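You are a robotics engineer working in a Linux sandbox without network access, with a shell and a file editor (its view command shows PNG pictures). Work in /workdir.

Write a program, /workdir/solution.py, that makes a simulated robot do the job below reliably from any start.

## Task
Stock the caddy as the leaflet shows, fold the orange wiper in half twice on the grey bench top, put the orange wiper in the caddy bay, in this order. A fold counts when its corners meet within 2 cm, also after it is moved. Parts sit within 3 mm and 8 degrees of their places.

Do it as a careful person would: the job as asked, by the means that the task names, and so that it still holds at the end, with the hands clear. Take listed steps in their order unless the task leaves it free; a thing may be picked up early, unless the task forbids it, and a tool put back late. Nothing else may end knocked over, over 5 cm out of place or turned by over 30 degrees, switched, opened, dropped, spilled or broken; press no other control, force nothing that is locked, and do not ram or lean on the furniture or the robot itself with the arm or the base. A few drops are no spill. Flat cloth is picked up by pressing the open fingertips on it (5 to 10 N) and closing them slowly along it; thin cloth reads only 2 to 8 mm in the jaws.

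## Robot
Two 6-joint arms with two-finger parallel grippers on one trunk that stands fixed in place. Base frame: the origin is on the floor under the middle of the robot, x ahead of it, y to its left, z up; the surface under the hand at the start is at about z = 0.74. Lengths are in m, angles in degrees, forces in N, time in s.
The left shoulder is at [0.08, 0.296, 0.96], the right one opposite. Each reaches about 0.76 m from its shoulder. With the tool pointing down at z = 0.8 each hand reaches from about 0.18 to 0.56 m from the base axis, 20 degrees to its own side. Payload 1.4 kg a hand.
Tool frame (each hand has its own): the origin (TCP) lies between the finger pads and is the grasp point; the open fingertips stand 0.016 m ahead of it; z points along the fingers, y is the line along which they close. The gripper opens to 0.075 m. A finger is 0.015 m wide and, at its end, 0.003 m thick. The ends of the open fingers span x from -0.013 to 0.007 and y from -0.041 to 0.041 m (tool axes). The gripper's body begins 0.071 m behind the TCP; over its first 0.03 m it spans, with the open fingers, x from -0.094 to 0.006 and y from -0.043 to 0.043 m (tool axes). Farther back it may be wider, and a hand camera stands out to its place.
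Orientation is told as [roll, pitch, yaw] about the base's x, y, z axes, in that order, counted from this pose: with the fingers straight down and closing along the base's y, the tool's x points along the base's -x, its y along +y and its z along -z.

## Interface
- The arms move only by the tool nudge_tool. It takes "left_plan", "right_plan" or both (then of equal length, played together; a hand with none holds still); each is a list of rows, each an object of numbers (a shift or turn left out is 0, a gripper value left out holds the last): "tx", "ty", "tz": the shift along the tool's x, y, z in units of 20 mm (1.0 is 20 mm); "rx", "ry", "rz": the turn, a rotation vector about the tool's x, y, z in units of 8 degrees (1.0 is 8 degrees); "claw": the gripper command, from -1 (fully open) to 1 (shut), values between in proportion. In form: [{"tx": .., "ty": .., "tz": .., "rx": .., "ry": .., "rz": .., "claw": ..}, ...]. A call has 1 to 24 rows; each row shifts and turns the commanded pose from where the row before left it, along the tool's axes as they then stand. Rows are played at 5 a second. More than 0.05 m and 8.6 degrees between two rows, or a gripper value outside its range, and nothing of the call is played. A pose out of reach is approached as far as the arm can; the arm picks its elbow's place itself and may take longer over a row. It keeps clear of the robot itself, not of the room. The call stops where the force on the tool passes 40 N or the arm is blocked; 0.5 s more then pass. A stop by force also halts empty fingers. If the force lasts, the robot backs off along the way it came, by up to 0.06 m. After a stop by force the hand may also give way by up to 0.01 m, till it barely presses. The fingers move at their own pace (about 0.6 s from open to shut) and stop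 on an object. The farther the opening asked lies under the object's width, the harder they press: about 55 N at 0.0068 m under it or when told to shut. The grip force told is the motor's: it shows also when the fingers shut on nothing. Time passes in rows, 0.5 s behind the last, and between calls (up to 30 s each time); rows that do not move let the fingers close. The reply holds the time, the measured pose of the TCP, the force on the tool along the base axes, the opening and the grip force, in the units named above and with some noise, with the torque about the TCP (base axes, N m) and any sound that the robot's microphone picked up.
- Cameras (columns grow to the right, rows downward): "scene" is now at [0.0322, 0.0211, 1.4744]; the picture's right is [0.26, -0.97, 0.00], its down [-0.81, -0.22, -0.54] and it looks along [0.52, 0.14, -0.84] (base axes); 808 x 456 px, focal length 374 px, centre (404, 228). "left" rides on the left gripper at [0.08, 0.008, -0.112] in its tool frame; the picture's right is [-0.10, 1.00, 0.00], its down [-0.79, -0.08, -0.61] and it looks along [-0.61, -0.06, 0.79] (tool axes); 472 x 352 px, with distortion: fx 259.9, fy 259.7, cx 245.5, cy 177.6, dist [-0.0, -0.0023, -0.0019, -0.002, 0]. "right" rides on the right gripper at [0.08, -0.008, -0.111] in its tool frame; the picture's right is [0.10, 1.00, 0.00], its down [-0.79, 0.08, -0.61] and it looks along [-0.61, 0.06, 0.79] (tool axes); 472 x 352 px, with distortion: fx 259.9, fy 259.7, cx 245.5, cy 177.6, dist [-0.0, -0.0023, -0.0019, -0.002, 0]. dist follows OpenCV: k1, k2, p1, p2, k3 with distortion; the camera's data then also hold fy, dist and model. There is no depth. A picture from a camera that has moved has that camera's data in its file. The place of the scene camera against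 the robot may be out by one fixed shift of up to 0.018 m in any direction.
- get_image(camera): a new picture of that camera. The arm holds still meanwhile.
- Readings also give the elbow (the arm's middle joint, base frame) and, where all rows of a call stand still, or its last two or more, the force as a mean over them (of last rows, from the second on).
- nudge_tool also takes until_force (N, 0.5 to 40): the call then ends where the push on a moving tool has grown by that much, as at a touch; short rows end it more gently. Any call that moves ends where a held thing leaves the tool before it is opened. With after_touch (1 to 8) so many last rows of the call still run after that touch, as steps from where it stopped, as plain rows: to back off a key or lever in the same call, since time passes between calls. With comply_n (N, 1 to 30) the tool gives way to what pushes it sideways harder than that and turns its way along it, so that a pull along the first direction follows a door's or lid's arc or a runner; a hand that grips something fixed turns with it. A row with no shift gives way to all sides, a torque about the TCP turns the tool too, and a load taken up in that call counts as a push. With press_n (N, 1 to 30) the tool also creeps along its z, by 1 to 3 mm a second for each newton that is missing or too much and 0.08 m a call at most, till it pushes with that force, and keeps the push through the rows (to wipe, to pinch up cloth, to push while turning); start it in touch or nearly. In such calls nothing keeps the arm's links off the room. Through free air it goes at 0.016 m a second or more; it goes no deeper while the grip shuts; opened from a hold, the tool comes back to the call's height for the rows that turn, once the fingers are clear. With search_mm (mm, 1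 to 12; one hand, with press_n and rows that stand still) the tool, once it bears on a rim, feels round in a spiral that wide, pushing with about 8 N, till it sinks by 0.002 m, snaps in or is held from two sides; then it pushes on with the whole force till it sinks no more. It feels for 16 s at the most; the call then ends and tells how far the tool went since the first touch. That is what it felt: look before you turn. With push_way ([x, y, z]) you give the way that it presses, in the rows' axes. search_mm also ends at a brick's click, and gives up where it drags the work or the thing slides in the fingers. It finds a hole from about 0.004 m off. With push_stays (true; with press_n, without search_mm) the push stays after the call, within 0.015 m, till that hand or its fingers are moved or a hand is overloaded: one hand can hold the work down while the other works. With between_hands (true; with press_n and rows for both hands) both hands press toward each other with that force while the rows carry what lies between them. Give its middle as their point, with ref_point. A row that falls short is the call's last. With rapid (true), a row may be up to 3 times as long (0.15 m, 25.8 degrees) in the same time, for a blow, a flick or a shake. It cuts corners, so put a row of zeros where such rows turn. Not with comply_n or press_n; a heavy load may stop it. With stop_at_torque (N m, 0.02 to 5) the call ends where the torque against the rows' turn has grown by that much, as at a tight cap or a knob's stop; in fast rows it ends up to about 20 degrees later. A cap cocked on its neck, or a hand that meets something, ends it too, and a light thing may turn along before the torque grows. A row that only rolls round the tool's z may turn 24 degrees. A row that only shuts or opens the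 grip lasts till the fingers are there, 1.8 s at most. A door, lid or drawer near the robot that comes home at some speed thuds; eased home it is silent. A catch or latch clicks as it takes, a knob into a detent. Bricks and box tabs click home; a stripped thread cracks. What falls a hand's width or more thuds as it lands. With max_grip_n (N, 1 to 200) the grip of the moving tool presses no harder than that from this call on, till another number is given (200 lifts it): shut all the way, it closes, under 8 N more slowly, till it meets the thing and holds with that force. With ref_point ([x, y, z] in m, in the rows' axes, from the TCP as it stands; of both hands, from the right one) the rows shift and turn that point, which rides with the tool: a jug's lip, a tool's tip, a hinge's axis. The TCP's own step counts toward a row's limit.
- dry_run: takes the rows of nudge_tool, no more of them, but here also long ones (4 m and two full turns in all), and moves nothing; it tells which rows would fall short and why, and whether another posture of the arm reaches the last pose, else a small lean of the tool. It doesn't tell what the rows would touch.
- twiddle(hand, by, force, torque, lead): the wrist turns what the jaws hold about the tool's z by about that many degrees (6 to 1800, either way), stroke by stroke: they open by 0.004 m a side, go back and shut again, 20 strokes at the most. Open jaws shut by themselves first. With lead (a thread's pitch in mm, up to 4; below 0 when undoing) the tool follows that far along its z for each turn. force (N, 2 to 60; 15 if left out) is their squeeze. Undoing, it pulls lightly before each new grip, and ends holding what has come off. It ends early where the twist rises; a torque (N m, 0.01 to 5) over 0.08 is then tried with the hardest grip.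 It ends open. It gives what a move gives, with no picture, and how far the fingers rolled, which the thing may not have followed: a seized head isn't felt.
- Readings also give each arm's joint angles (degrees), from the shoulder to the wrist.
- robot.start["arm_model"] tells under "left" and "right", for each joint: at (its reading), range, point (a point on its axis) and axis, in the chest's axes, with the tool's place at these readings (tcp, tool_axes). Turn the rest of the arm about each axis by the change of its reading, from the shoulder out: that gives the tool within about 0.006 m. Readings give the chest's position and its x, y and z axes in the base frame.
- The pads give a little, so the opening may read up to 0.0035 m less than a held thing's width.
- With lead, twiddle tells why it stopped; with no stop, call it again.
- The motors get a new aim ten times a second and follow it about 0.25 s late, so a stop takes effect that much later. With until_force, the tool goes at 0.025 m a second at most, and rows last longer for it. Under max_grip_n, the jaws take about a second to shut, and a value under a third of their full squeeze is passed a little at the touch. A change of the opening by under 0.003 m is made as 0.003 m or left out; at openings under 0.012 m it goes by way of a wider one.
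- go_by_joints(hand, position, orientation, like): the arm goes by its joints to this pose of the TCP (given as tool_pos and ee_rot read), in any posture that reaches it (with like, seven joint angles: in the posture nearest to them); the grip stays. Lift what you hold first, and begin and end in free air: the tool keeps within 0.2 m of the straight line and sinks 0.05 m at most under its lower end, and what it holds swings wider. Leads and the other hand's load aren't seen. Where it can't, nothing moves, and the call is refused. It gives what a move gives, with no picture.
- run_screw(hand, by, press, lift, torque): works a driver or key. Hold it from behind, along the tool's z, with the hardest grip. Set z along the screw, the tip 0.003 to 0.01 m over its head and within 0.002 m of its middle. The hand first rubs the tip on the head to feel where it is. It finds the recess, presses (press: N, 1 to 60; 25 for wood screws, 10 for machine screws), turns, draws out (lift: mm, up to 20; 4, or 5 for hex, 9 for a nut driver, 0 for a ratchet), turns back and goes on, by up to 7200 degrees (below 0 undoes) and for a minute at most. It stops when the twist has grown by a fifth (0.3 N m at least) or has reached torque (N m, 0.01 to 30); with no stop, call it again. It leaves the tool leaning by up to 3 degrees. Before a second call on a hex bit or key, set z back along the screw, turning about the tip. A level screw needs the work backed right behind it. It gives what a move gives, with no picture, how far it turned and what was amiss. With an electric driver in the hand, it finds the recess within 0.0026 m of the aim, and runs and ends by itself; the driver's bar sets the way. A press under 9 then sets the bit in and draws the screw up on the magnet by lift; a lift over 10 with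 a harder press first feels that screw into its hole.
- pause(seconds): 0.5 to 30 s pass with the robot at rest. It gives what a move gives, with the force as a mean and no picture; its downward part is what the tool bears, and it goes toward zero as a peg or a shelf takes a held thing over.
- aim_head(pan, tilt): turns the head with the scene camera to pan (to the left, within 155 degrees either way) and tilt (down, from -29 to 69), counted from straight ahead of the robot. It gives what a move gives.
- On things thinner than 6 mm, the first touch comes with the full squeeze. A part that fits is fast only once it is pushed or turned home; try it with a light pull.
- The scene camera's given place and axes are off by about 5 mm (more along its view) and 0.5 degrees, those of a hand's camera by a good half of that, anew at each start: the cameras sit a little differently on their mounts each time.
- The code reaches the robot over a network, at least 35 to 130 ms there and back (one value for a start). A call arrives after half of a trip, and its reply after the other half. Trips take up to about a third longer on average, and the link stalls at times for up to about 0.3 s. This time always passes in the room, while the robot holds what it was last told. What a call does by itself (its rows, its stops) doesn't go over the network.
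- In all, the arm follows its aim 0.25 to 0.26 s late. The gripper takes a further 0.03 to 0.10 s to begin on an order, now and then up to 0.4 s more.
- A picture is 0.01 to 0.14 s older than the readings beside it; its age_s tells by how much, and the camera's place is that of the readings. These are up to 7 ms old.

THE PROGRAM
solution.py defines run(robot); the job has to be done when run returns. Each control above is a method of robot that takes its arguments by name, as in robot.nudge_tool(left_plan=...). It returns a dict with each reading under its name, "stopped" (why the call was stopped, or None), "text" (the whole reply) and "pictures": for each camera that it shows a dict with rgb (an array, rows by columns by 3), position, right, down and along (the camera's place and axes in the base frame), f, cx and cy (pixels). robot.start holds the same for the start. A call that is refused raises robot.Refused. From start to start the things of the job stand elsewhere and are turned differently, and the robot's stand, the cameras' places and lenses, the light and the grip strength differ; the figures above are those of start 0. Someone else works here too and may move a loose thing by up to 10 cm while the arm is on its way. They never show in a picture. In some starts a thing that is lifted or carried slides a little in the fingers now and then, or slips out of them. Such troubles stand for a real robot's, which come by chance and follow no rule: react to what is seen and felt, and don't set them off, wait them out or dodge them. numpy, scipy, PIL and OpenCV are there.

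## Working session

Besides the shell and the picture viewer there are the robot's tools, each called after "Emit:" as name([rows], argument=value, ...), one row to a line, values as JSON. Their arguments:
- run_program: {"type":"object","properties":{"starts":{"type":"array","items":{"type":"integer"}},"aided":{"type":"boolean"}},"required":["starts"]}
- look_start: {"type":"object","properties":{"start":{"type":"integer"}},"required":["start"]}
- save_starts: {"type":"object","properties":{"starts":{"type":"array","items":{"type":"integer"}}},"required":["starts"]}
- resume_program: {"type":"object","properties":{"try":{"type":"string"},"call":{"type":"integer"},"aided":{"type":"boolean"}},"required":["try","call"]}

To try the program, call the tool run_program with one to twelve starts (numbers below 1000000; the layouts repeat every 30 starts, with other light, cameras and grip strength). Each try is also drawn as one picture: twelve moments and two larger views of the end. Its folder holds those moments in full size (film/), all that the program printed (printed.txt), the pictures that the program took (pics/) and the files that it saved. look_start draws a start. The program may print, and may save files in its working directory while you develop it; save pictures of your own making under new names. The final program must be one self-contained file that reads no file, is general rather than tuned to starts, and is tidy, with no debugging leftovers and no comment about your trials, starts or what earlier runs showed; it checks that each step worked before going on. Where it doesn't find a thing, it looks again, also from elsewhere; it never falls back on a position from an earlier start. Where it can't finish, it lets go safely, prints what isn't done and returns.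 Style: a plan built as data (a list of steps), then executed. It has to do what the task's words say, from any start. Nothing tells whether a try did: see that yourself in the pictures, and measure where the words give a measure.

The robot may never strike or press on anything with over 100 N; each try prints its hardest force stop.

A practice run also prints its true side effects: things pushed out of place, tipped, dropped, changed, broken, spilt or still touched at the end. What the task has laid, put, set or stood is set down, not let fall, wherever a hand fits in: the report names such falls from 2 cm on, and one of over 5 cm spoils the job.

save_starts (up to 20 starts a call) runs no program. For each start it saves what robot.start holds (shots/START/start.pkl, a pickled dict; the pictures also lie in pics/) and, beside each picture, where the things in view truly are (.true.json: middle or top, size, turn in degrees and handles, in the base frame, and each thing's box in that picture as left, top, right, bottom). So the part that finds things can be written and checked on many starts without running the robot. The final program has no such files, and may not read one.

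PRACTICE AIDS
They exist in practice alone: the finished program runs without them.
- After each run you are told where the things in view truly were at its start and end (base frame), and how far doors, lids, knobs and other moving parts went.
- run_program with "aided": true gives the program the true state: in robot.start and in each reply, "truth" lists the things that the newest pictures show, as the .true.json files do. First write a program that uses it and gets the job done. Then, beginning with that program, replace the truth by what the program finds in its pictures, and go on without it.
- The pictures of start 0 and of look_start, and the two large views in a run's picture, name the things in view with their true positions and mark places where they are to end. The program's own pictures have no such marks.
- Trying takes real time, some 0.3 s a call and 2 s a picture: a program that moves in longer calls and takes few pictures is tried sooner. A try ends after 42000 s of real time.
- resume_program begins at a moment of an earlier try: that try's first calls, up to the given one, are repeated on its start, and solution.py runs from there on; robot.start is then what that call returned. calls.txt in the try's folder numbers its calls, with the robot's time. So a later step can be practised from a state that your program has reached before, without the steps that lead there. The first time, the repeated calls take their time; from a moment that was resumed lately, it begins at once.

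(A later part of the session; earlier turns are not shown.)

View /workdir/view/v.png

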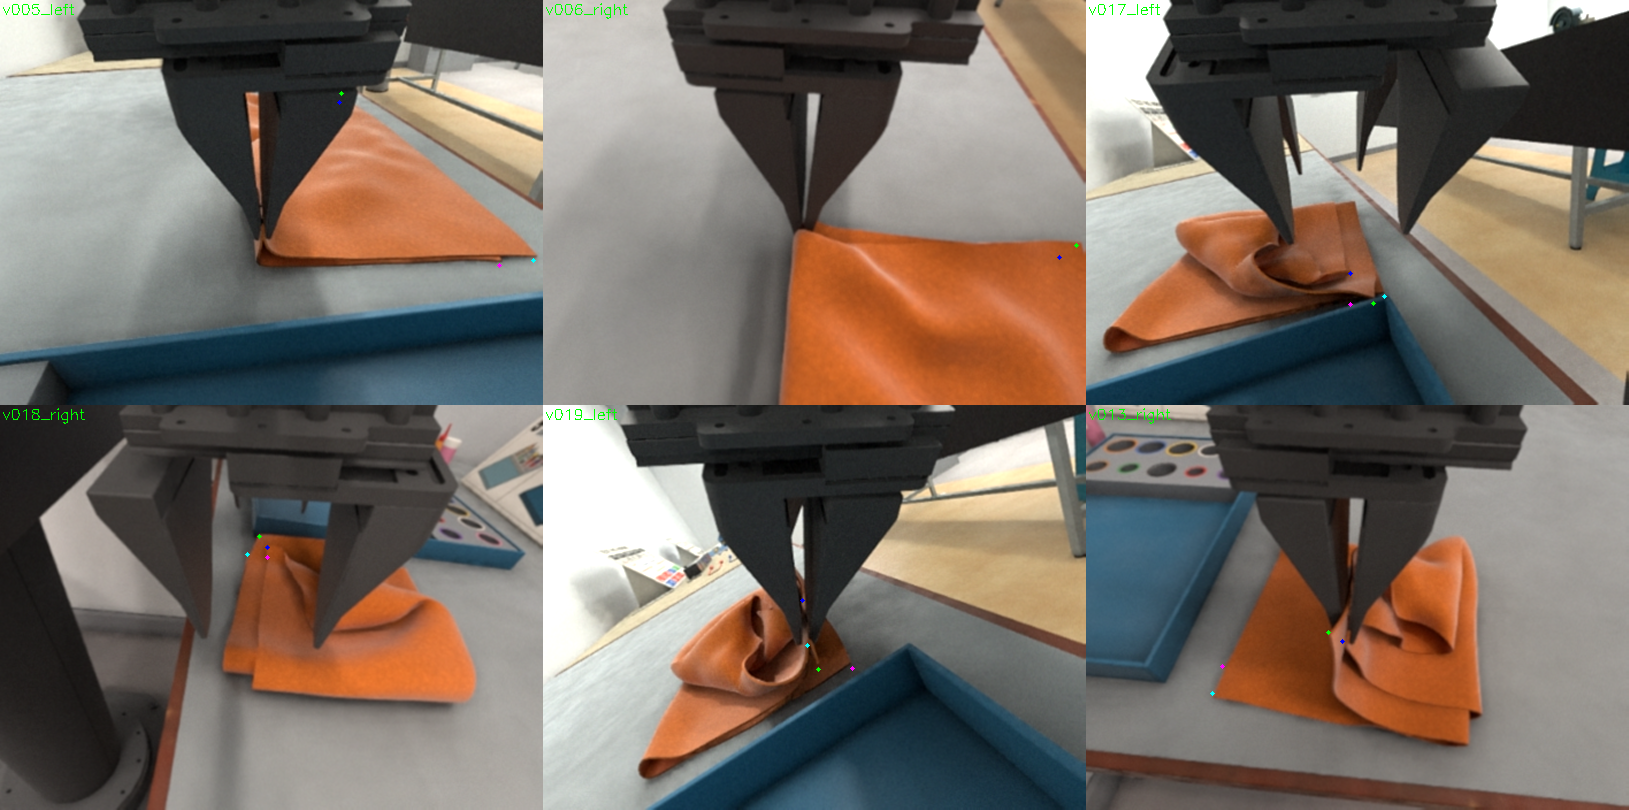

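```bash
cd /workdir/dev; wc -l src/*.py; cat src/66_folding.py
```

```text
   107 src/00_head.py
   304 src/10_arm.py
   115 src/20_view.py
   131 src/25_things.py
   281 src/30_deck.py
   201 src/35_parts.py
   177 src/40_room.py
   137 src/60_wiper.py
   202 src/62_handling.py
   201 src/64_spreading.py
   231 src/66_folding.py
  2087 total
# ---------------------------------------------------------------- folding the wiper

HALF_SIDE = WIPER_SIDE / 2
TAUT, SHORT, GATHER_DEPTH = 0.002, 0.016, {1: 0.032, 2: 0.036, 4: 0.044}
# Stations of a held edge: how far it is inward of its place, and how high.
DRAWING = [(0.292, 0.303), (0.231, 0.256), (0.165, 0.216), (0.099, 0.161), (0.05, 0.099), (0.017, 0.047), (0, 0.008)]
HALF_DRAWING = [(0.09, 0.15), (0.085, 0.105), (0.065, 0.085), (0.04, 0.062), (0.02, 0.04), (0.006, 0.022), (0, 0.008)]
TRAILING = [(0.215, 0.168), (0.185, 0.135), (0.145, 0.105), (0.1, 0.075), (0.055, 0.045), (0.02, 0.024), (0, 0.012)]
FLIPPING = [[(0.24, 0.045), (0.205, 0.078), (0.155, 0.095), (0.105, 0.085)], [(0.065, 0.058)], [(0.03, 0.036), (0.01, 0.024), (0, 0.012)]]
END_GAP = 0.02


@dataclass
class Hem:
    """An edge of the wiper with a corner for each hand. The cloth lies ahead of it, or behind it if it is mirrored."""

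    corners: dict
    mirrored: bool = False

    @classmethod
    def near(cls, outline, heading=180):
        """The side of a four-sided outline that faces a heading."""
        return cls({hand: outline.frame[(outline.frame @ level(heading - 45 * side)).argmax()] for hand, side in SIDE.items()})

    @classmethod
    def running(cls, corner, heading, length, mirrored=False):
        return cls({"left": corner, "right": corner + length * level(heading)}, mirrored)

    @property
    def middle(self):
        return np.mean(list(self.corners.values()), 0)

    @property
    def length(self):
        return np.linalg.norm(self.corners["right"] - self.corners["left"])

    @property
    def along(self):
        return unit(self.corners["right"] - self.corners["left"])

    @property
    def inward(self):
        return np.cross(UP, self.along) * (-1 if self.mirrored else 1)


def smooth_hem(outline, far, depth, within):
    """The near or far hem, if it has its full length and the cloth lies smooth for a depth behind it."""
    for left, right in permutations(outline.corners, 2):
        hem = Hem({"left": left.point, "right": right.point}, far)
        offsets = (outline.points[outline.sure] - hem.middle) @ np.c_[hem.along, hem.inward]
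        along, inward = offsets[offsets[:, 1] < depth].T
        flaws = [abs(hem.length - WIPER_SIDE), left.blunt, right.blunt, np.abs(np.minimum(HALF_SIDE - np.abs(along), inward)).max()]
        if hem.along[1] < -0.75 and max(flaws) < 0.1: dbg('hem', far, np.round(flaws, 3), round(outline.area / WIPER_SIDE**2, 2))  #dbg
        if hem.along[1] < -0.75 and max(flaws) < within:
            return hem


def near_hem(outline, within=0.02):
    return smooth_hem(outline, False, 0.04, within)


def far_hem(outline):
    return smooth_hem(outline, True, 0.07, 0.014)


def edge_gathers(hem, hand, plies=1, gap=0.006):
    """Pinches that take all plies of an edge near a corner: one fingertip pins them, the other sweeps along the bench."""
    opening, inside = GATHER_DEPTH[plies] + 0.008, SIDE[hand] * hem.along
    place = at_height(hem.corners[hand] + (opening / 2 - 0.008) * hem.inward, BENCH_Z + 0.0005 + 0.0008 * plies)
    return [Pinch(place + (gap + more) * inside, hem.inward, opening, hem.inward * opening / 2, facing * inside, rise=0.002 * plies - 0.0008, weight=4.5)
            for facing, more in ((1, 0), (-1, 0.015))]


def middle_pleats(line, hand):
    """Pleats that raise the end of a line across the cloth."""
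    inside = SIDE[hand] * line.along
    return [Pinch(line.corners[hand] + gap * inside, level(heading_of(line.inward) + turn), facing=facing * inside, cost=(turn / 10) ** 2)
            for facing, gap in ((1, 0.01), (-1, 0.024)) for turn in (0, -15, 15, -30, 30) if facing == SIDE[hand]]


def hem_holds(room, hem, pinches_at):
    """Holds for both hands at the ends of an edge, or None."""
    if hem is None or min(corner[0] for corner in hem.corners.values()) < room.front + 0.008:
        return None
    holds, cost = best_holds(room, {hand: pinches_at(hem, hand) for hand in SIDE})
    dbg('chosen', cost, holds and [(round(h.heading), h.lean) for h in holds.values()])  #dbg
    return holds if cost < 40 else None


def middle_line(room, outline):
    """The line across the middle of the open cloth and the holds for its ends; or None."""
    near, far = near_hem(outline), far_hem(outline)
    if near and far:
        middle = Hem({hand: (near.corners[hand] + far.corners[hand]) / 2 for hand in SIDE})
        holds = hem_holds(room, middle, middle_pleats)
        return holds and (middle, holds)


def lies_flat(room, outline):
    """Whether the cloth lies open and square, where the hands can take it."""
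    return bool(outline.area > 0.88 * WIPER_SIDE**2 and middle_line(room, outline))


def lies_halved(room, outline):
    return bool(outline.misfit(HALF_SIDE, WIPER_SIDE) < 0.022 and Hem.near(outline).length > 1.5 * HALF_SIDE)


def lies_quartered(room, outline):
    return bool(outline.misfit(HALF_SIDE, HALF_SIDE) < 0.035 and hem_holds(room, Hem.near(outline), partial(edge_gathers, plies=4)))


def lies_in_bay(room, outline):
    offsets = carry(np.linalg.inv(room.caddy), outline.points) - BAY_MIDDLE
    return outline.misfit(HALF_SIDE, HALF_SIDE) < 0.025 and np.abs(offsets[:, :2]).max() < BAY_HALF + 0.008


def corner_offsets(outline, hem, corner, depth, within=0.025):
    """How far inward of a hem's expected corner its edge and, for a depth, its side show; None for what is hidden."""
    offsets = (outline.points[outline.sure] - hem.corners[corner]) @ np.c_[hem.inward, SIDE[corner] * hem.along]
    found = [None, None]
    for axis, last in enumerate((0.075, depth)):
        run = offsets[:, 1 - axis] - (found[0] or 0)
        near = (np.abs(offsets[:, axis]) < within) & (run > 0.006) & (run < last)
        if near.sum() > 10:
            found[axis] = np.median(offsets[near, axis])
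    dbg('edge off', corner, found)  #dbg
    return found


def sight_edge(rig, edge, within=0.025, depth=0.045):
    """The edge with its corners where the hands' cameras show them."""
    corners = {}
    for hand, corner in edge.corners.items():
        across, along = corner_offsets(Outline(rig.look(hand), corner), edge, hand, depth, within)
        corners[hand] = corner + (across or 0) * edge.inward + (along or 0) * SIDE[hand] * edge.along
    return replace(edge, corners=corners)


def take_hem(rig, room, hem, holds, sighted=True):
    """Take an edge, sighted again from close by; tells the holds and how far each lies along it from its middle, and inward."""
    if holds is None:
        raise Trouble("the hands cannot take the wiper where it lies")
    hover_over(rig, room, holds, 0.04)
    seen = sight_edge(rig, hem) if sighted else hem
    holds = close_on(rig, {hand: hold.moved(pose_of(seen.corners[hand] - hem.corners[hand])) for hand, hold in holds.items()})
    offsets = {hand: (hold.pinch.at(0) - seen.middle) @ np.c_[seen.along, seen.inward] for hand, hold in holds.items()}
    return holds, {hand: offset - [SIDE[hand] * TAUT, 0] for hand, offset in offsets.items()}


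def hinged(along):
    """The stiffness of hands that turn most easily about an edge."""
    return np.r_[6 - 5.5 * along[:2] ** 2, 3]


def tracks_over(place, offsets, stations):
    """Ways for both hands through stations: distances inward of their places on an edge, and heights."""
    return {hand: place.middle + offset @ [place.along, place.inward] + np.asarray(stations) @ [place.inward, UP] for hand, offset in offsets.items()}


def hang_and_lay(rig, room, hem, holds, offsets, place, stations):
    """Lift a held edge to the first station over a place and go through the others; tells the hands' axes for that place."""
    turn = turn_about_z(wrapped(heading_of(place.along) - heading_of(hem.along)))
    axes, tracks = {hand: hold.moved(turn).axes for hand, hold in holds.items()}, tracks_over(place, offsets, stations)
    carry_wiper(rig, room, {hand: track[0] for hand, track in tracks.items()}, axes, stiffness=hinged(unit(hem.along + place.along)))
    rig.look('scene'); FE('hanging')  #dbg
    lead_wiper(rig, room, {hand: track[1:] for hand, track in tracks.items()}, axes, stiffness=hinged(place.along))
    return axes


def open_along(rig, way, weight, opening=0.04, hands=SIDE):
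    """Open the hands while they move along a way by half of their opening, and lift them."""
    [rig.look(hand) for hand in hands]; FE('down')  #dbg
    openings = line(0.003, opening, 8)
    rig.press({hand: [shifted(rig.arms[hand].pose, each / 2 * way) for each in openings] for hand in hands},
              dict.fromkeys(hands, [weight * (0.7 * way - UP)] * len(openings)), dict.fromkeys(hands, openings))
    lift_off(rig, dict.fromkeys(hands, weight), 0.045)


def draw_back(rig, room, near, holds):
    """Hang the open cloth from its near hem and lay it out toward the robot."""
    place = Hem.running(working_corner(room) + [0.006, 0.015, 0], -92, WIPER_SIDE)
    holds, offsets = take_hem(rig, room, near, holds)
    axes = hang_and_lay(rig, room, near, holds, offsets, place, DRAWING)
    ends = tracks_over(place, offsets, [0, BENCH_Z - WIPER_Z])
    touch_down(rig, {hand: at_tip(end, axes[hand]) for hand, end in ends.items()}, dict.fromkeys(SIDE, 3.0))
    open_along(rig, -place.inward, 3.0)


def fold_first(rig, room, outline):
    """Lift the cloth by its middle line until the halves hang, and lay them down with their corners toward the robot."""
    middle, holds = middle_line(room, outline)
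    place = Hem.running(working_corner(room) + [0.15, -0.005, 0], -90, WIPER_SIDE, mirrored=True)
    holds, offsets = take_hem(rig, room, middle, holds, sighted=False)
    hang_and_lay(rig, room, middle, holds, offsets, place, TRAILING)
    open_along(rig, -place.inward, 0.0)


def sight_corner(rig, hand, hem, corner, within=0.025, depth=0.045):
    """The edge moved to where a hand's camera shows one of its corners."""
    across, along = corner_offsets(Outline(rig.look(hand), hem.corners[corner]), hem, corner, depth, within)
    shift = (across or 0) * hem.inward + (along or 0) * SIDE[corner] * hem.along
    return replace(hem, corners={each: point + shift for each, point in hem.corners.items()})


def fold_second(rig, room, outline):
    """Take the corners at the doubled cloth's right end and bring them over onto those at its left end."""
    end, goal = Hem.near(outline, -90), Hem.near(outline, 90)
    holds = choose_holds(room, {"right": edge_gathers(end, "left", 2, END_GAP)[:1]}, rig.arms["left"].balls)
    hover_over(rig, room, holds, 0.04)
    seen = sight_corner(rig, "right", end, "left")
    hold = close_on(rig, {"right": holds["right"].moved(pose_of(seen.middle - end.middle))})["right"]
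    reach = (hold.pinch.at(0) - seen.corners["left"]) @ end.along
    for stations in FLIPPING:
        track = goal.corners["right"] - reach * goal.along + (np.array(stations) + [SHORT, 0]) @ [goal.inward, UP]
        lead_wiper(rig, room, {"right": track}, {"right": hold.axes}, stiffness=hinged(goal.along), step=0.02, rest=2)
        rig.look('scene'); W('flip')  #dbg
        if stations is not FLIPPING[-1]:
            goal = sight_corner(rig, "right", goal, "right", 0.025, 0.03)
    rig.settle({"right": at_tip(track[-1], rig.arms["right"].pose[:3, :3])}, within=0.003, tries=1)
    dbg('aims', goal.corners["right"], track[-1], tips(rig))  #dbg
    open_along(rig, -goal.inward, 0.0, hands=["right"])


def stow_wiper(rig, room, outline):
    """Hang the folded cloth from its near edge and lay it out in the bay, toward the robot."""
    near = Hem.near(outline)
    corner = at_height(carry(room.caddy, BAY_MIDDLE + [-0.082, near.length / 2, 0]), BAY_Z + 0.002)
    place = Hem.running(corner, heading_of(room.caddy[:3, 0]) - 90, near.length)
    holds, offsets = take_hem(rig, room, near, hem_holds(room, near, partial(edge_gathers, plies=4)))
    hang_and_lay(rig, room, near, holds, offsets, place, HALF_DRAWING)
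    open_along(rig, -place.inward, 0.0, 0.03)
```

```bash
cd /workdir/dev; cat src/62_handling.py; cat loop.py c49.py c50t.py B.sh
```

```text
# ---------------------------------------------------------------- handling the wiper

PLEAT_OPENING = 0.040
SHUT = 0.0
# Openings of the jaws: empty, the least with a good hold, the most with one ply, the most with any cloth.
EMPTY, THINNEST, ONE_PLY, THICKEST = 0.0002, 0.0008, 0.0031, 0.018


@dataclass
class Pinch:
    """A grip on flat cloth: the place between the open fingertips and the way from the first to the second.

    Fingertips that stand on the cloth draw its top ply into a pleat; on the bench astride a corner they
    gather all plies. The hand moves by drift while its fingers close. facing, if given,
    tells which way round the hand has to stand. The second fingertip stands higher than the first by rise.
    """

    place: np.ndarray
    way: np.ndarray
    opening: float = PLEAT_OPENING
    drift: np.ndarray = field(default_factory=lambda: np.zeros(3))
    facing: np.ndarray = None
    cost: float = 0.0
    rise: float = 0.0
    weight: float = 7.0
    most_lean: int = 55

    def at(self, opening):
        return self.place + self.drift * max(1 - opening / self.opening, 0)

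    def moved(self, motion):
        turn = motion[:3, :3]
        return replace(self, place=carry(motion, self.place), way=turn @ self.way, drift=turn @ self.drift,
                       facing=None if self.facing is None else turn @ self.facing)


@dataclass
class Hold:
    """A pinch and the hand's heading and lean for it."""

    pinch: Pinch
    heading: float
    lean: float
    cost: float = 0.0

    @property
    def axes(self):
        return tool_axes(self.heading, self.lean)

    def pose(self, opening=FULL_OPENING):
        roll = np.cross(self.pinch.way, UP) * self.pinch.rise / np.clip(opening + 0.003, 0.016, self.pinch.opening)
        return at_tip(self.pinch.at(opening), Rotation.from_rotvec(roll).as_matrix() @ self.axes)

    def moved(self, motion):
        return replace(self, pinch=self.pinch.moved(motion), heading=self.heading + heading_of(motion[:3, 0]))


def taking(start, turn, end):
    """The level motion that takes one point to another and turns about it."""
    return pose_of(end) @ turn_about_z(turn) @ pose_of(-start)


def tips(rig, hands=SIDE):
    return {hand: tip_of(rig.arms[hand].pose) for hand in hands}


def holds_for(room, hand, pinch, motions):
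    """The ways in which a hand can take a pinch and undo it after motions, each with the arm's balls there."""
    holds = [Hold(replace(pinch, facing=level(heading)), heading, lean, pinch.cost + (lean / 25) ** 2)
             for heading in wrapped(heading_of(pinch.way) + np.array([-90, 90])) for lean in range(-20, pinch.most_lean + 1, 5)
             if pinch.facing is None or pinch.facing @ level(heading) > -1e-6]
    poses = np.array([[hold.pose(), hold.pose(0), shifted(hold.pose(), 0.04 * UP)] for hold in holds])
    poses = np.concatenate([poses] + [motion @ poses for motion in motions], 1)
    points, axes = poses[..., :3, 3], poses[..., :3, :3]
    fits = in_reach(hand, points, axes, spare=0.015, room=7).all(1)
    twists = wrapped(heading_of(axes[..., 1]) - 90 - heading_of(points - arm_root(hand)))
    balls = [arm_balls(hand, points[:, k], axes[:, k], pinch.opening * (k % 3 != 1)) for k in range(poses.shape[1])]
    costs = crowding(np.min([room.clearance(each) for each in balls], 0), 0.015) + ((twists / 70) ** 4).max(1)
    return [(replace(holds[k], cost=holds[k].cost + costs[k]), [(middles[k], radii) for middles, radii in balls])
            for k in np.flatnonzero(fits & (costs < 100))]


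def best_holds(room, pinches, idle=None, motions=()):
    """The cheapest holds, out of several pinches for each hand, that keep the arms apart; and their cost.

    idle holds the balls of an arm that stays where it is.
    """
    options = [[option for pinch in some for option in holds_for(room, hand, pinch, motions)] for hand, some in pinches.items()]
    choices = [(sum(hold.cost for hold, _ in each), *zip(*each)) for each in product(*options)]
    best, least = None, 200
    for cost, holds, balls in sorted(choices, key=lambda choice: choice[0]):
        if cost < least:
            cost += crowding(min(map(balls_apart, balls[0], repeat(idle) if idle else balls[1])) - 0.012, 0.025)
        if cost < least:
            best, least = dict(zip(pinches, holds)), cost
    return best, least


def choose_holds(room, pinches, idle=None, motions=()):
    holds, cost = best_holds(room, pinches, idle, motions)
    if holds is None:
        raise Trouble("the hands cannot take the wiper where it lies")
    dbg('chosen', round(cost, 1), [(round(h.heading), h.lean, h.pinch.place[:2]) for h in holds.values()])  #dbg
    return holds


def hover_over(rig, room, holds, height):
    travel(rig, room, {hand: shifted(hold.pose(), height * UP) for hand, hold in holds.items()},
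           jaws={hand: hold.pinch.opening for hand, hold in holds.items()})


def touch_down(rig, poses, weights):
    """Bring fingertips straight down until they press with their weights; returns how far off they are."""
    rig.settle({hand: shifted(pose, 0.009 * UP) for hand, pose in poses.items()}, within=0.002, step=0.02)
    rig.press({hand: [shifted(pose, z * UP) for z in (0.006, 0.003, 0.001, 0, 0)] for hand, pose in poses.items()},
              {hand: [-share * weights[hand] * UP for share in (0, 0, 0, 0.5, 1)] for hand in poses})
    misses = {hand: tips(rig)[hand] - tip_of(pose) for hand, pose in poses.items()}
    dbg('touch', {hand: (np.round(1e3 * misses[hand], 1), rig.arms[hand].force) for hand in poses})  #dbg
    return {hand: np.clip(miss, (-0.01, -0.01, -0.004), (0.01, 0.01, 0.03)) for hand, miss in misses.items()}


def lift_off(rig, weights, height=0.025, opening=None):
    """Take the weights off the fingertips before they rise, so that they do not skid."""
    rises, shares = (0, 0, 0.003, 0.01, height), (0.6, 0.2, 0, 0, 0)
    rig.press({hand: [shifted(rig.arms[hand].pose, rise * UP) for rise in rises] for hand in weights},
              {hand: [-share * weight * UP for share in shares] for hand, weight in weights.items()},
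              None if opening is None else dict.fromkeys(weights, [opening] * len(rises)))


def close_on(rig, holds):
    """Press the fingertips on the cloth, close them along it and lift; returns the holds as they came about."""
    weights = {hand: hold.pinch.weight for hand, hold in holds.items()}
    misses = touch_down(rig, {hand: hold.pose() for hand, hold in holds.items()}, weights)
    for until, push in ((0.014, 3.3), (SHUT, 1.6)):
        for _ in range(3):
            count = int(max(max(rig.arms[hand].opening for hand in holds) - until, 0) / 0.0036) + 1
            openings = {hand: line(rig.arms[hand].opening, until, count) for hand in holds}
            ways = {hand: [shifted(hold.pose(each), misses[hand]) if hold.pinch.drift.any() else hold.pose() for each in openings[hand]]
                    for hand, hold in holds.items()}
            forces = {hand: [push * unit(hold.pinch.drift) - weights[hand] * UP] * count for hand, hold in holds.items()}
            if not rig.press(ways, forces, openings):
                break
    lift_off(rig, weights, opening=SHUT)
    [rig.look(hand) for hand in holds]; W('closed')  #dbg
    dbg('closed', [rig.arms[hand].opening for hand in holds])  #dbg
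    if not all(THINNEST <= rig.arms[hand].opening < THICKEST for hand in holds):
        raise Trouble("the fingers did not catch the wiper")
    return {hand: hold.moved(pose_of(at_height(misses[hand], 0))) for hand, hold in holds.items()}


def lead_wiper(rig, room, tracks, ends, shares=None, step=0.025, **options):
    """Lead fingertips along equally long lists of points while the hands turn toward end axes."""
    wishes = {}
    for hand, track in tracks.items():
        start = rig.arms[hand].pose
        end = at_tip(track[-1], ends[hand])
        shares = line(0, 1, len(track)) if shares is None else shares
        wishes[hand] = [at_tip(point, turning(hand, start, end, share)) for point, share in zip(track, shares)]
    follow(rig, room, wishes, step=step, **options)
    if any(rig.arms[hand].opening < EMPTY for hand in tracks):
        raise Trouble("the wiper slipped out of the fingers")


def line(start, end, count):
    return np.linspace(start, end, count + 1)[1:]


def carry_wiper(rig, room, tops, axes, **options):
    """Lift the held cloth and bring the fingertips to their tops, turning it on the way."""
    starts = tips(rig, tops)
    first, last = (np.mean(list(each.values()), 0) for each in (starts, tops))
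    shares = line(0, 1, 10)
    late, early = np.clip(1.6 * shares - 0.6, 0, 1), np.minimum(2 * shares, 1)
    across, up = (late, early) if last[2] > first[2] + 0.05 else (shares, shares**3)
    middles = first + (last - first) * np.c_[across, across, up]
    tracks = {}
    for hand in tops:
        out, goal = starts[hand] - first, tops[hand] - last
        turns = heading_of(out) + wrapped(heading_of(goal) - heading_of(out)) * across
        spans = line(np.linalg.norm(out[:2]), np.linalg.norm(goal[:2]), len(shares))
        tracks[hand] = middles + level(turns) * spans[:, None] + shares[:, None] * goal[2] * UP
    lead_wiper(rig, room, tracks, axes, across, step=0.03, rest=3, **options)


def span_of(rig):
    return np.linalg.norm(np.subtract(*tips(rig).values()))


def park(rig, room, hands=SIDE):
    travel(rig, room, {hand: park_pose(hand) for hand in hands})


def let_go(rig, room, hands=SIDE):
    """Bring held cloth down well within the bench's edge, open the hands and take them out of the way."""
    holding = {hand: tip for hand, tip in tips(rig, hands).items() if rig.arms[hand].opening < THICKEST and tip[2] > WIPER_Z + 0.035}
    with suppress(Trouble):
        if holding:
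            inward = max(room.front + 0.15 - min(tip[0] for tip in holding.values()), 0) * level(0)
            tracks = {hand: [tip + inward / 2, *line(tip + inward, at_height(tip + inward, WIPER_Z + 0.02), 4)] for hand, tip in holding.items()}
            lead_wiper(rig, room, tracks, {hand: rig.arms[hand].pose[:3, :3] for hand in holding})
    rig.shift(dict.fromkeys(hands, 0.003 * UP), jaws=dict.fromkeys(hands, PLEAT_OPENING), rest=2)
    park(rig, room, hands)
STEPS=[('spread',spread_wiper,lies_flat),('fold1',fold_first,lies_halved),('fold2',fold_second,lies_quartered),('stow',stow_wiper,lies_in_bay)]
def cloth_loop(rig,room,index,until,steps=99,strict=False):
    o=survey(rig,'start')
    while _D.time<until and steps:
        name,do,check=STEPS[index]; steps-=1
        top=index
        try:
            do(rig,room,o); park(rig,room)
        except Trouble as e:
            dbg('TROUBLE',name,e); let_go(rig,room); top=max(index-1,0)
        o=survey(rig,name)
        if name in('fold1','turn'): SE('')
        holding=next((k for k in range(top,-1,-1) if STEPS[k][2](room,o)),-1)
        dbg('RESULT',room.goes[-1].replace(' ','') if name=='spread' else name,holding==index)
        if strict and holding<index and name!='spread': return
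        index=holding+1
        if index==len(STEPS): dbg('DONE'); return
def run(robot):
    rig,caddy=dev_setup(robot); room=dev_room(caddy)
    cloth_loop(rig,room,0,ARGS)
def run(robot):
    rig,caddy=dev_setup(robot,park=False); room=dev_room(caddy); rig.look('scene'); room=dev_room(caddy)
    index,steps=ARGS
    cloth_loop(rig,room,index,1e9,steps,True)
#!/bin/bash
# B.sh template 'args' [start] [lib]
cd /workdir/dev; (cat ${4:-loop.py}; sed "s/ARGS/$2/" $1) > cur.py; python3 build.py cur.py ${3:-25}
```

```bash
cd /workdir/dev; cat src/00_head.py src/10_arm.py
```

```text
"""Stock the press care caddy, fold the orange wiper twice and lay it in the caddy's bay.

Lengths are in metres and angles in degrees unless a name says otherwise. A pose is a
4 x 4 matrix in the base frame. The arms' readings are some degrees off, so the program
first fits their errors to pictures of the caddy's deck and then works in corrected poses.
"""

from contextlib import suppress
from dataclasses import dataclass, field, replace
from functools import cached_property, partial
from itertools import permutations, product, repeat

import cv2
import numpy as np
from scipy import ndimage
from scipy.optimize import least_squares
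from scipy.spatial.distance import cdist
from scipy.spatial.transform import Rotation

BENCH_Z = 0.74
UP = np.array([0.0, 0.0, 1.0])


class Trouble(Exception):
    """A step could not be done."""


# ---------------------------------------------------------------- poses


def pose_of(point, axes=np.eye(3)):
    pose = np.eye(4)
    pose[:3, :3], pose[:3, 3] = axes, point
    return pose


def small_motion(six):
    """The pose given by a shift and a rotation vector in radians."""
    return pose_of(six[:3], Rotation.from_rotvec(six[3:6]).as_matrix())


def turn_about_z(angle):
    return small_motion([0, 0, 0, 0, 0, np.radians(angle)])


def six_of(pose):
    return np.r_[pose[:3, 3], Rotation.from_matrix(pose[:3, :3]).as_rotvec()]


def between(start, end):
    """The end pose as seen from the start pose."""
    return np.linalg.solve(start, end)


def carry(pose, points):
    return np.asarray(points) @ pose[:3, :3].T + pose[:3, 3]


def shifted(pose, by):
    return pose_of(pose[:3, 3] + by, pose[:3, :3])


def blend(start, end, share):
    turn = Rotation.from_matrix(start[:3, :3].T @ end[:3, :3]).as_rotvec()
    axes = start[:3, :3] @ Rotation.from_rotvec(turn * share).as_matrix()
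    return pose_of(start[:3, 3] + share * (end[:3, 3] - start[:3, 3]), axes)


def gap(start, end):
    """Distance and angle between two poses."""
    six = six_of(between(start, end))
    return np.linalg.norm(six[:3]), np.degrees(np.linalg.norm(six[3:]))


def unit(vector):
    vector = np.asarray(vector, float)
    return vector / np.maximum(np.linalg.norm(vector, axis=-1, keepdims=True), 1e-12)


def level(heading):
    """The level unit vector with this heading."""
    angle = np.radians(heading)
    return np.stack([np.cos(angle), np.sin(angle), 0 * angle], -1)


def heading_of(vector):
    return np.degrees(np.arctan2(vector[..., 1], vector[..., 0]))


def wrapped(angle):
    return (angle + 180) % 360 - 180


def at_height(point, z):
    return np.array([point[0], point[1], z])


def tool_axes(heading, lean, roll=0.0):
    """Axes of a tool whose fingers lean from straight down toward a heading."""
    angles = np.stack(np.broadcast_arrays(roll, -np.asarray(lean), heading), -1)
    return Rotation.from_euler("xyz", angles, degrees=True).as_matrix() * [-1, 1, -1]


def tool_pose(point, heading, lean, roll=0.0):
    return pose_of(point, tool_axes(heading, lean, roll))


# ---------------------------------------------------------------- the arms

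SIDE = {"left": 1.0, "right": -1.0}
SHOULDER_OUT, UPPER_ARM, FOREARM, WRIST, HAND, TCP_ASIDE = 0.02, 0.264, 0.2522, 0.074, 0.1666, 0.044
FOREARM_BEND = np.radians(13.76)
JOINT_RANGE = np.array([[-148, 173], [-88, 118], [2, 175], [-88, 88], [2, 178], [-118, 118]], float)
PLAY = 0.16
# For each joint: the angle that its friction makes it trail by, and its stiffness in N m per radian.
FRICTION = np.array([0.22, 0.68, 0.52, 0.25, 0.24, 0.28])
STIFFNESS = np.array([80.0, 80.0, 80.0, 11.0, 11.0, 10.0])
FULL_OPENING = 0.075
FINGER_END = np.array([0.0, 0.0, 0.016])
CAMERA_PLACE = np.array([0.08, 0.0, -0.112])
# A finger from its tip up: z, the x of its sloping edge, its thickness.
FINGER_SHAPE = [(0.014, -0.010, 0.003), (0.005, -0.018, 0.004), (-0.005, -0.027, 0.005), (-0.015, -0.036, 0.007),
                (-0.027, -0.047, 0.012), (-0.040, -0.060, 0.017), (-0.057, -0.090, 0.023)]


def arm_root(hand):
    return np.array([0.06, 0.3 * SIDE[hand], 0.96])


def solve_arm(hand, points, axes):
    """Joint angles for tool points and axes, and the length that the arm has to spare."""
    side = SIDE[hand]
    tool_x, tool_z = axes[..., :, 0], axes[..., :, 2]
    wrist = points - TCP_ASIDE * tool_x - HAND * tool_z - arm_root(hand)
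    swing = heading_of(wrist)
    out, across = level(swing), level(swing + 90)
    pitch = np.arctan2((tool_z * out).sum(-1), tool_z[..., 2] + 0 * swing) % (2 * np.pi)
    far = (wrist * out).sum(-1) - WRIST * np.sin(pitch) - SHOULDER_OUT
    high = wrist[..., 2] - WRIST * np.cos(pitch)
    span = np.hypot(far, high)
    bend = np.arccos(np.clip((span**2 - UPPER_ARM**2 - FOREARM**2) / (2 * UPPER_ARM * FOREARM), -1, 1))
    shoulder = np.arctan2(far, high) - np.arctan2(FOREARM * np.sin(bend), UPPER_ARM + FOREARM * np.cos(bend))
    elbow = bend + FOREARM_BEND
    rest_x = np.cos(pitch)[..., None] * out - np.sin(pitch)[..., None] * UP
    twist = np.arctan2((np.cross(rest_x, tool_x) * tool_z).sum(-1), (rest_x * tool_x).sum(-1))
    sideways = np.pi / 2 + side * np.arcsin(np.clip((tool_z * across).sum(-1), -1, 1))
    angles = [-side * np.radians(swing), shoulder, elbow, pitch - shoulder - elbow, sideways, -side * twist]
    return np.degrees(np.stack(angles, -1)), UPPER_ARM + FOREARM - span


def in_reach(hand, points, axes, spare=0.012, room=4.0):
    angles, left_over = solve_arm(hand, points, axes)
    inside = (angles > JOINT_RANGE[:, 0] + room) & (angles < JOINT_RANGE[:, 1] - room)
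    return inside.all(-1) & (left_over > spare)


def joints_at(hand, pose):
    return solve_arm(hand, pose[:3, 3], pose[:3, :3])[0]


def arm_points(hand, angles):
    """The shoulder, the elbow and the two wrist points at these joint angles."""
    out = level(-SIDE[hand] * angles[..., :1])
    pitches = np.cumsum(np.radians(angles[..., 1:4]), -1) - [0, FOREARM_BEND, 0]
    links = (np.sin(pitches)[..., None] * out + np.cos(pitches)[..., None] * UP) * [[UPPER_ARM], [FOREARM], [WRIST]]
    return np.cumsum(np.concatenate([arm_root(hand) + SHOULDER_OUT * out, links], -2), -2)


def pose_at(hand, angles):
    side = SIDE[hand]
    points = arm_points(hand, angles)
    sideways, twist = np.radians(angles[4:])
    along, across = unit(points[3] - points[2]), level(90 - side * angles[0])
    tool_z = np.sin(sideways) * along - side * np.cos(sideways) * across
    rest_x = np.cross(across, along)
    tool_x = np.cos(twist) * rest_x - side * np.sin(twist) * np.cross(tool_z, rest_x)
    axes = np.stack([tool_x, np.cross(tool_z, tool_x), tool_z], 1)
    return pose_of(points[3] + HAND * tool_z + TCP_ASIDE * tool_x, axes)


def hand_balls(hand, opening):
    """Balls that fill the hand, in the tool's frame: rows of x, y, z and radius."""
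    balls = []
    for z, far_x, thick in FINGER_SHAPE:
        for x in np.linspace(0.007 - thick / 2, far_x + thick / 2, 2 + int((0.007 - far_x) / 0.014)):
            balls += [(x, side * (opening + thick) / 2, z, thick / 2) for side in (-1, 1)]
    balls += [(x, y, -0.076, 0.014) for x in (-0.082, -0.044, -0.006) for y in (-0.034, -0.011, 0.011, 0.034)]
    balls += [(-TCP_ASIDE, 0, z, 0.032) for z in (-0.11, -0.14, -0.17)]
    balls += [(x, 0.004 * SIDE[hand], -0.118, 0.008) for x in (0.005, 0.025, 0.045, 0.06)]
    return np.array(balls + [(0.084, 0.008 * SIDE[hand], -0.117, 0.019)])


def lowest_of(pose):
    """The height of the open hand's lowest point."""
    balls = hand_balls("left", FULL_OPENING)
    return (carry(pose, balls[:, :3])[:, 2] - balls[:, 3]).min()


def reading_error(hand, read, errors, slack=0.0):
    """The motion that takes a pose as read to the real one.

    errors holds six joint offsets and the small motion by which the arm's root is off; slack is
    where the first joint stands in its play. The other joints sag under the arm's weight.
    """
    angles = joints_at(hand, read)
    points = arm_points(hand, angles)
    out = (points - points[0]) @ level(-SIDE[hand] * angles[0])
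    sag = [slack, 0.45 * out[1:].sum(), 0, 3.8 * (out[3] - out[2]), -0.2 * np.tanh((angles[4] - 90) / 15), 0]
    root = pose_of(arm_root(hand))
    real = root @ small_motion(errors[6:]) @ between(root, pose_at(hand, angles + errors[:6] + sag))
    return real @ np.linalg.inv(pose_at(hand, angles))


def give_under(hand, angles, force):
    """By how much the joints give way when the fingertips press with a force."""
    tips = [carry(pose_at(hand, angles + turn), FINGER_END) for turn in np.r_[np.zeros((1, 6)), 0.01 * np.eye(6)]]
    return np.degrees((tips[1:] - tips[0]) @ force / np.radians(0.01) / STIFFNESS)


@dataclass
class Arm:
    """What is known of one arm: its readings, its fitted errors and how it is commanded.

    The command lies beyond the aimed joint angles by lag, which overcomes the joints' friction.
    """

    hand: str
    errors: np.ndarray = field(default_factory=lambda: np.zeros(12))
    camera_error: np.ndarray = field(default_factory=lambda: np.eye(4))
    lag: np.ndarray = field(default_factory=lambda: np.zeros(6))
    aim: np.ndarray = None
    command: np.ndarray = None
    read: np.ndarray = None
    angles: np.ndarray = None
    force: np.ndarray = None
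    opening: float = FULL_OPENING
    slack: float = 0.0

    def take(self, reply, way=()):
        """Take over the readings after the arm has come along a way of joint angles."""
        roll, pitch, yaw = reply[f"{self.hand}_ee_rot"]
        self.read = tool_pose(reply[f"{self.hand}_tool_pos"], yaw, -pitch, roll)
        angles = joints_at(self.hand, self.read)
        if self.angles is not None:
            between_ends = [each[0] for each in way if abs(each[0] - angles[0]) > 0.5]
            for change in np.diff([self.angles[0], *between_ends, angles[0]]):
                self.slack = np.clip(self.slack - change, -PLAY, PLAY)
        self.angles = angles
        self.force = np.array(reply.get(f"{self.hand}_mean force", reply[f"{self.hand}_contact_force"]))
        self.opening = reply[f"{self.hand}_opening"]

    def rebase(self, lag):
        """Reckon the command anew from the readings."""
        self.aim, self.lag = self.angles, lag
        self.command = pose_at(self.hand, self.angles + lag)

    def steps(self, poses, forces):
        """For each pose as read: the aim, the lag and the command that presses with a force."""
        aim, lag = self.aim, self.lag
        for pose, force in zip(poses, forces):
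            before, aim = aim, joints_at(self.hand, pose)
            lag = np.clip(lag + 10 * (aim - before), np.minimum(lag, -FRICTION), np.maximum(lag, FRICTION))
            give = 0 if force is None else give_under(self.hand, aim, force)
            yield aim, lag, pose_at(self.hand, aim + lag + give)

    def error_at(self, read):
        return reading_error(self.hand, read, self.errors, self.slack)

    def as_read(self, real):
        read = real
        for _ in range(3):
            read = np.linalg.solve(self.error_at(read), real)
        return read

    @property
    def pose(self):
        return self.error_at(self.read) @ self.read

    @property
    def point(self):
        return self.pose[:3, 3]

    @property
    def balls(self):
        return balls_at(self.hand, self.pose, self.opening)


def claw_for(opening):
    return float(np.clip(1 - 2 * opening / FULL_OPENING, -1, 1))


def row_between(start, end):
    six = six_of(between(start, end))
    values = np.r_[six[:3] / 0.02, np.degrees(six[3:]) / 8]
    return dict(zip(("tx", "ty", "tz", "rx", "ry", "rz"), values.tolist()))


def spread(starts, goals, step, turn):
    """Equally many evenly spaced poses for several hands, from their starts to their goals."""
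    gaps = np.array([gap(start, goal) for start, goal in zip(starts, goals)])
    count = max(1, int(np.ceil((gaps / [step, turn]).max() - 1e-6)))
    return [[blend(start, goal, (k + 1) / count) for k in range(count)] for start, goal in zip(starts, goals)]


class Rig:
    """The robot, moved and read in corrected poses."""

    def __init__(self, robot):
        self.robot = robot
        self.arms = {hand: Arm(hand) for hand in SIDE}
        self.scene_error = np.eye(4)
        self.take(robot.start)
        for arm in self.arms.values():
            arm.rebase(arm.lag)

    def take(self, reply, ways=None):
        for hand, arm in self.arms.items():
            arm.take(reply, (ways or {}).get(hand, ()))
        return reply

    def play(self, ways, openings=None, forces=None, rest=0, **options):
        """Take hands through equally many poses as read; tells why it stopped, if it did.

        openings and forces hold, for some of the hands, one value for each pose.
        """
        openings, forces = openings or {}, forces or {}
        steps = {hand: list(self.arms[hand].steps(way, forces.get(hand, [None] * len(way)))) for hand, way in ways.items()}
        plans, lasts = {hand: [] for hand in ways}, [self.arms[hand].command for hand in ways]
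        for index, commands in enumerate(zip(*([command for _, _, command in each] for each in steps.values()))):
            for hand, last, poses in zip(ways, lasts, spread(lasts, commands, 0.049, 8.5)):
                jaws = {"claw": claw_for(openings[hand][index])} if hand in openings else {}
                plans[hand] += [{**row_between(*pair), **jaws} for pair in zip([last] + poses, poses)]
            lasts = commands
        before = {hand: self.arms[hand].angles for hand in ways}
        total = len(next(iter(plans.values()))) + rest
        for part in np.array_split(np.arange(total), -(-total // 24)):
            rows = {f"{hand}_plan": [(plan + [{}] * rest)[k] for k in part] for hand, plan in plans.items()}
            reply = self.robot.nudge_tool(**rows, **options)
            stopped = reply["stopped"] or ("out of reach" if "out of reach" in reply["text"] else None)
            if stopped:
                break
        self.take(reply, {hand: [aim for aim, _, _ in each] for hand, each in steps.items() if not stopped})
        for hand, each in steps.items():
            arm = self.arms[hand]
            arm.aim, arm.lag, arm.command = each[-1]
            dbg_move(self, hand, reply, options)  #dbg
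            if stopped:
                arm.rebase(np.zeros(6))
            elif hand not in forces:
                moved = (np.abs(arm.angles - before[hand]) > 0.1) & (np.abs(arm.lag) >= FRICTION)
                lag = np.clip(joints_at(hand, arm.command) - arm.angles, -1.6 * FRICTION, 1.6 * FRICTION)
                arm.rebase(lag + 0.25 * moved * (np.sign(arm.lag) * FRICTION - lag))
        return stopped

    def glide(self, ways, step=0.038, jaws=None, **options):
        """Take hands through equally many poses as read, in steps of a length; jaws tells their openings."""
        fine = {hand: [pose_at(hand, self.arms[hand].aim)] for hand in ways}
        for goals in zip(*ways.values()):
            for hand, poses in zip(ways, spread([each[-1] for each in fine.values()], goals, step, min(7.0, 400 * step))):
                fine[hand] += poses
        openings = {hand: [opening] * len(fine[hand]) for hand, opening in (jaws or {}).items()}
        return self.play({hand: poses[1:] for hand, poses in fine.items()}, openings, **options)

    def move(self, ways, **options):
        return self.glide({hand: [self.arms[hand].as_read(pose) for pose in way] for hand, way in ways.items()},
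                          **options)

    def shift(self, shifts, **options):
        return self.move({hand: [shifted(self.arms[hand].pose, by)] for hand, by in shifts.items()}, **options)

    def settle(self, poses, within=0.001, tries=3, **options):
        """Move hands to poses, and again where they have come to rest beside them."""
        for _ in range(tries):
            off = {hand: [pose] for hand, pose in poses.items()
                   if (np.array(gap(self.arms[hand].pose, pose)) > (within, 0.7)).any()}
            if off:
                halves = {hand: [blend(self.arms[hand].pose, way[0], 0.6)] + way for hand, way in off.items()}
                self.move(halves, **options)

    def press(self, ways, forces, openings=None, **options):
        """Take hands through poses in touch with something, one row each, while they press with forces."""
        return self.play({hand: [self.arms[hand].as_read(pose) for pose in way] for hand, way in ways.items()},
                         openings, forces, **options)

    def swing(self, goals, **options):
        """Take hands to poses by turning their joints evenly, never sinking below both ends."""
        ways = {}
        for hand, goal in goals.items():
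            arm = self.arms[hand]
            last = arm.as_read(goal)
            way = [pose_at(hand, arm.aim + share * (joints_at(hand, last) - arm.aim)) for share in (0.25, 0.5, 0.75)]
            floor = min(lowest_of(arm.read), lowest_of(last))
            ways[hand] = [shifted(pose, UP * max(0, floor - lowest_of(pose))) for pose in way] + [last]
        return self.glide(ways, **options)

    def look(self, camera):
        view = View(self.robot.get_image(camera=camera)["pictures"][camera])
        if camera == "scene":
            view.pose = view.given @ self.scene_error
        else:
            arm = self.arms[camera]
            view.read, view.slack, view.tool, view.opening = arm.read, arm.slack, arm.pose, arm.opening
            view.pose = arm.error_at(arm.read) @ view.given @ arm.camera_error
        view.arms_in_view = [arm.balls for hand, arm in self.arms.items() if hand != camera]
        dbg_view(self, camera, view)  #dbg
        return view

    def look_round(self):
        return [self.look(camera) for camera in ("scene", *SIDE)]
```

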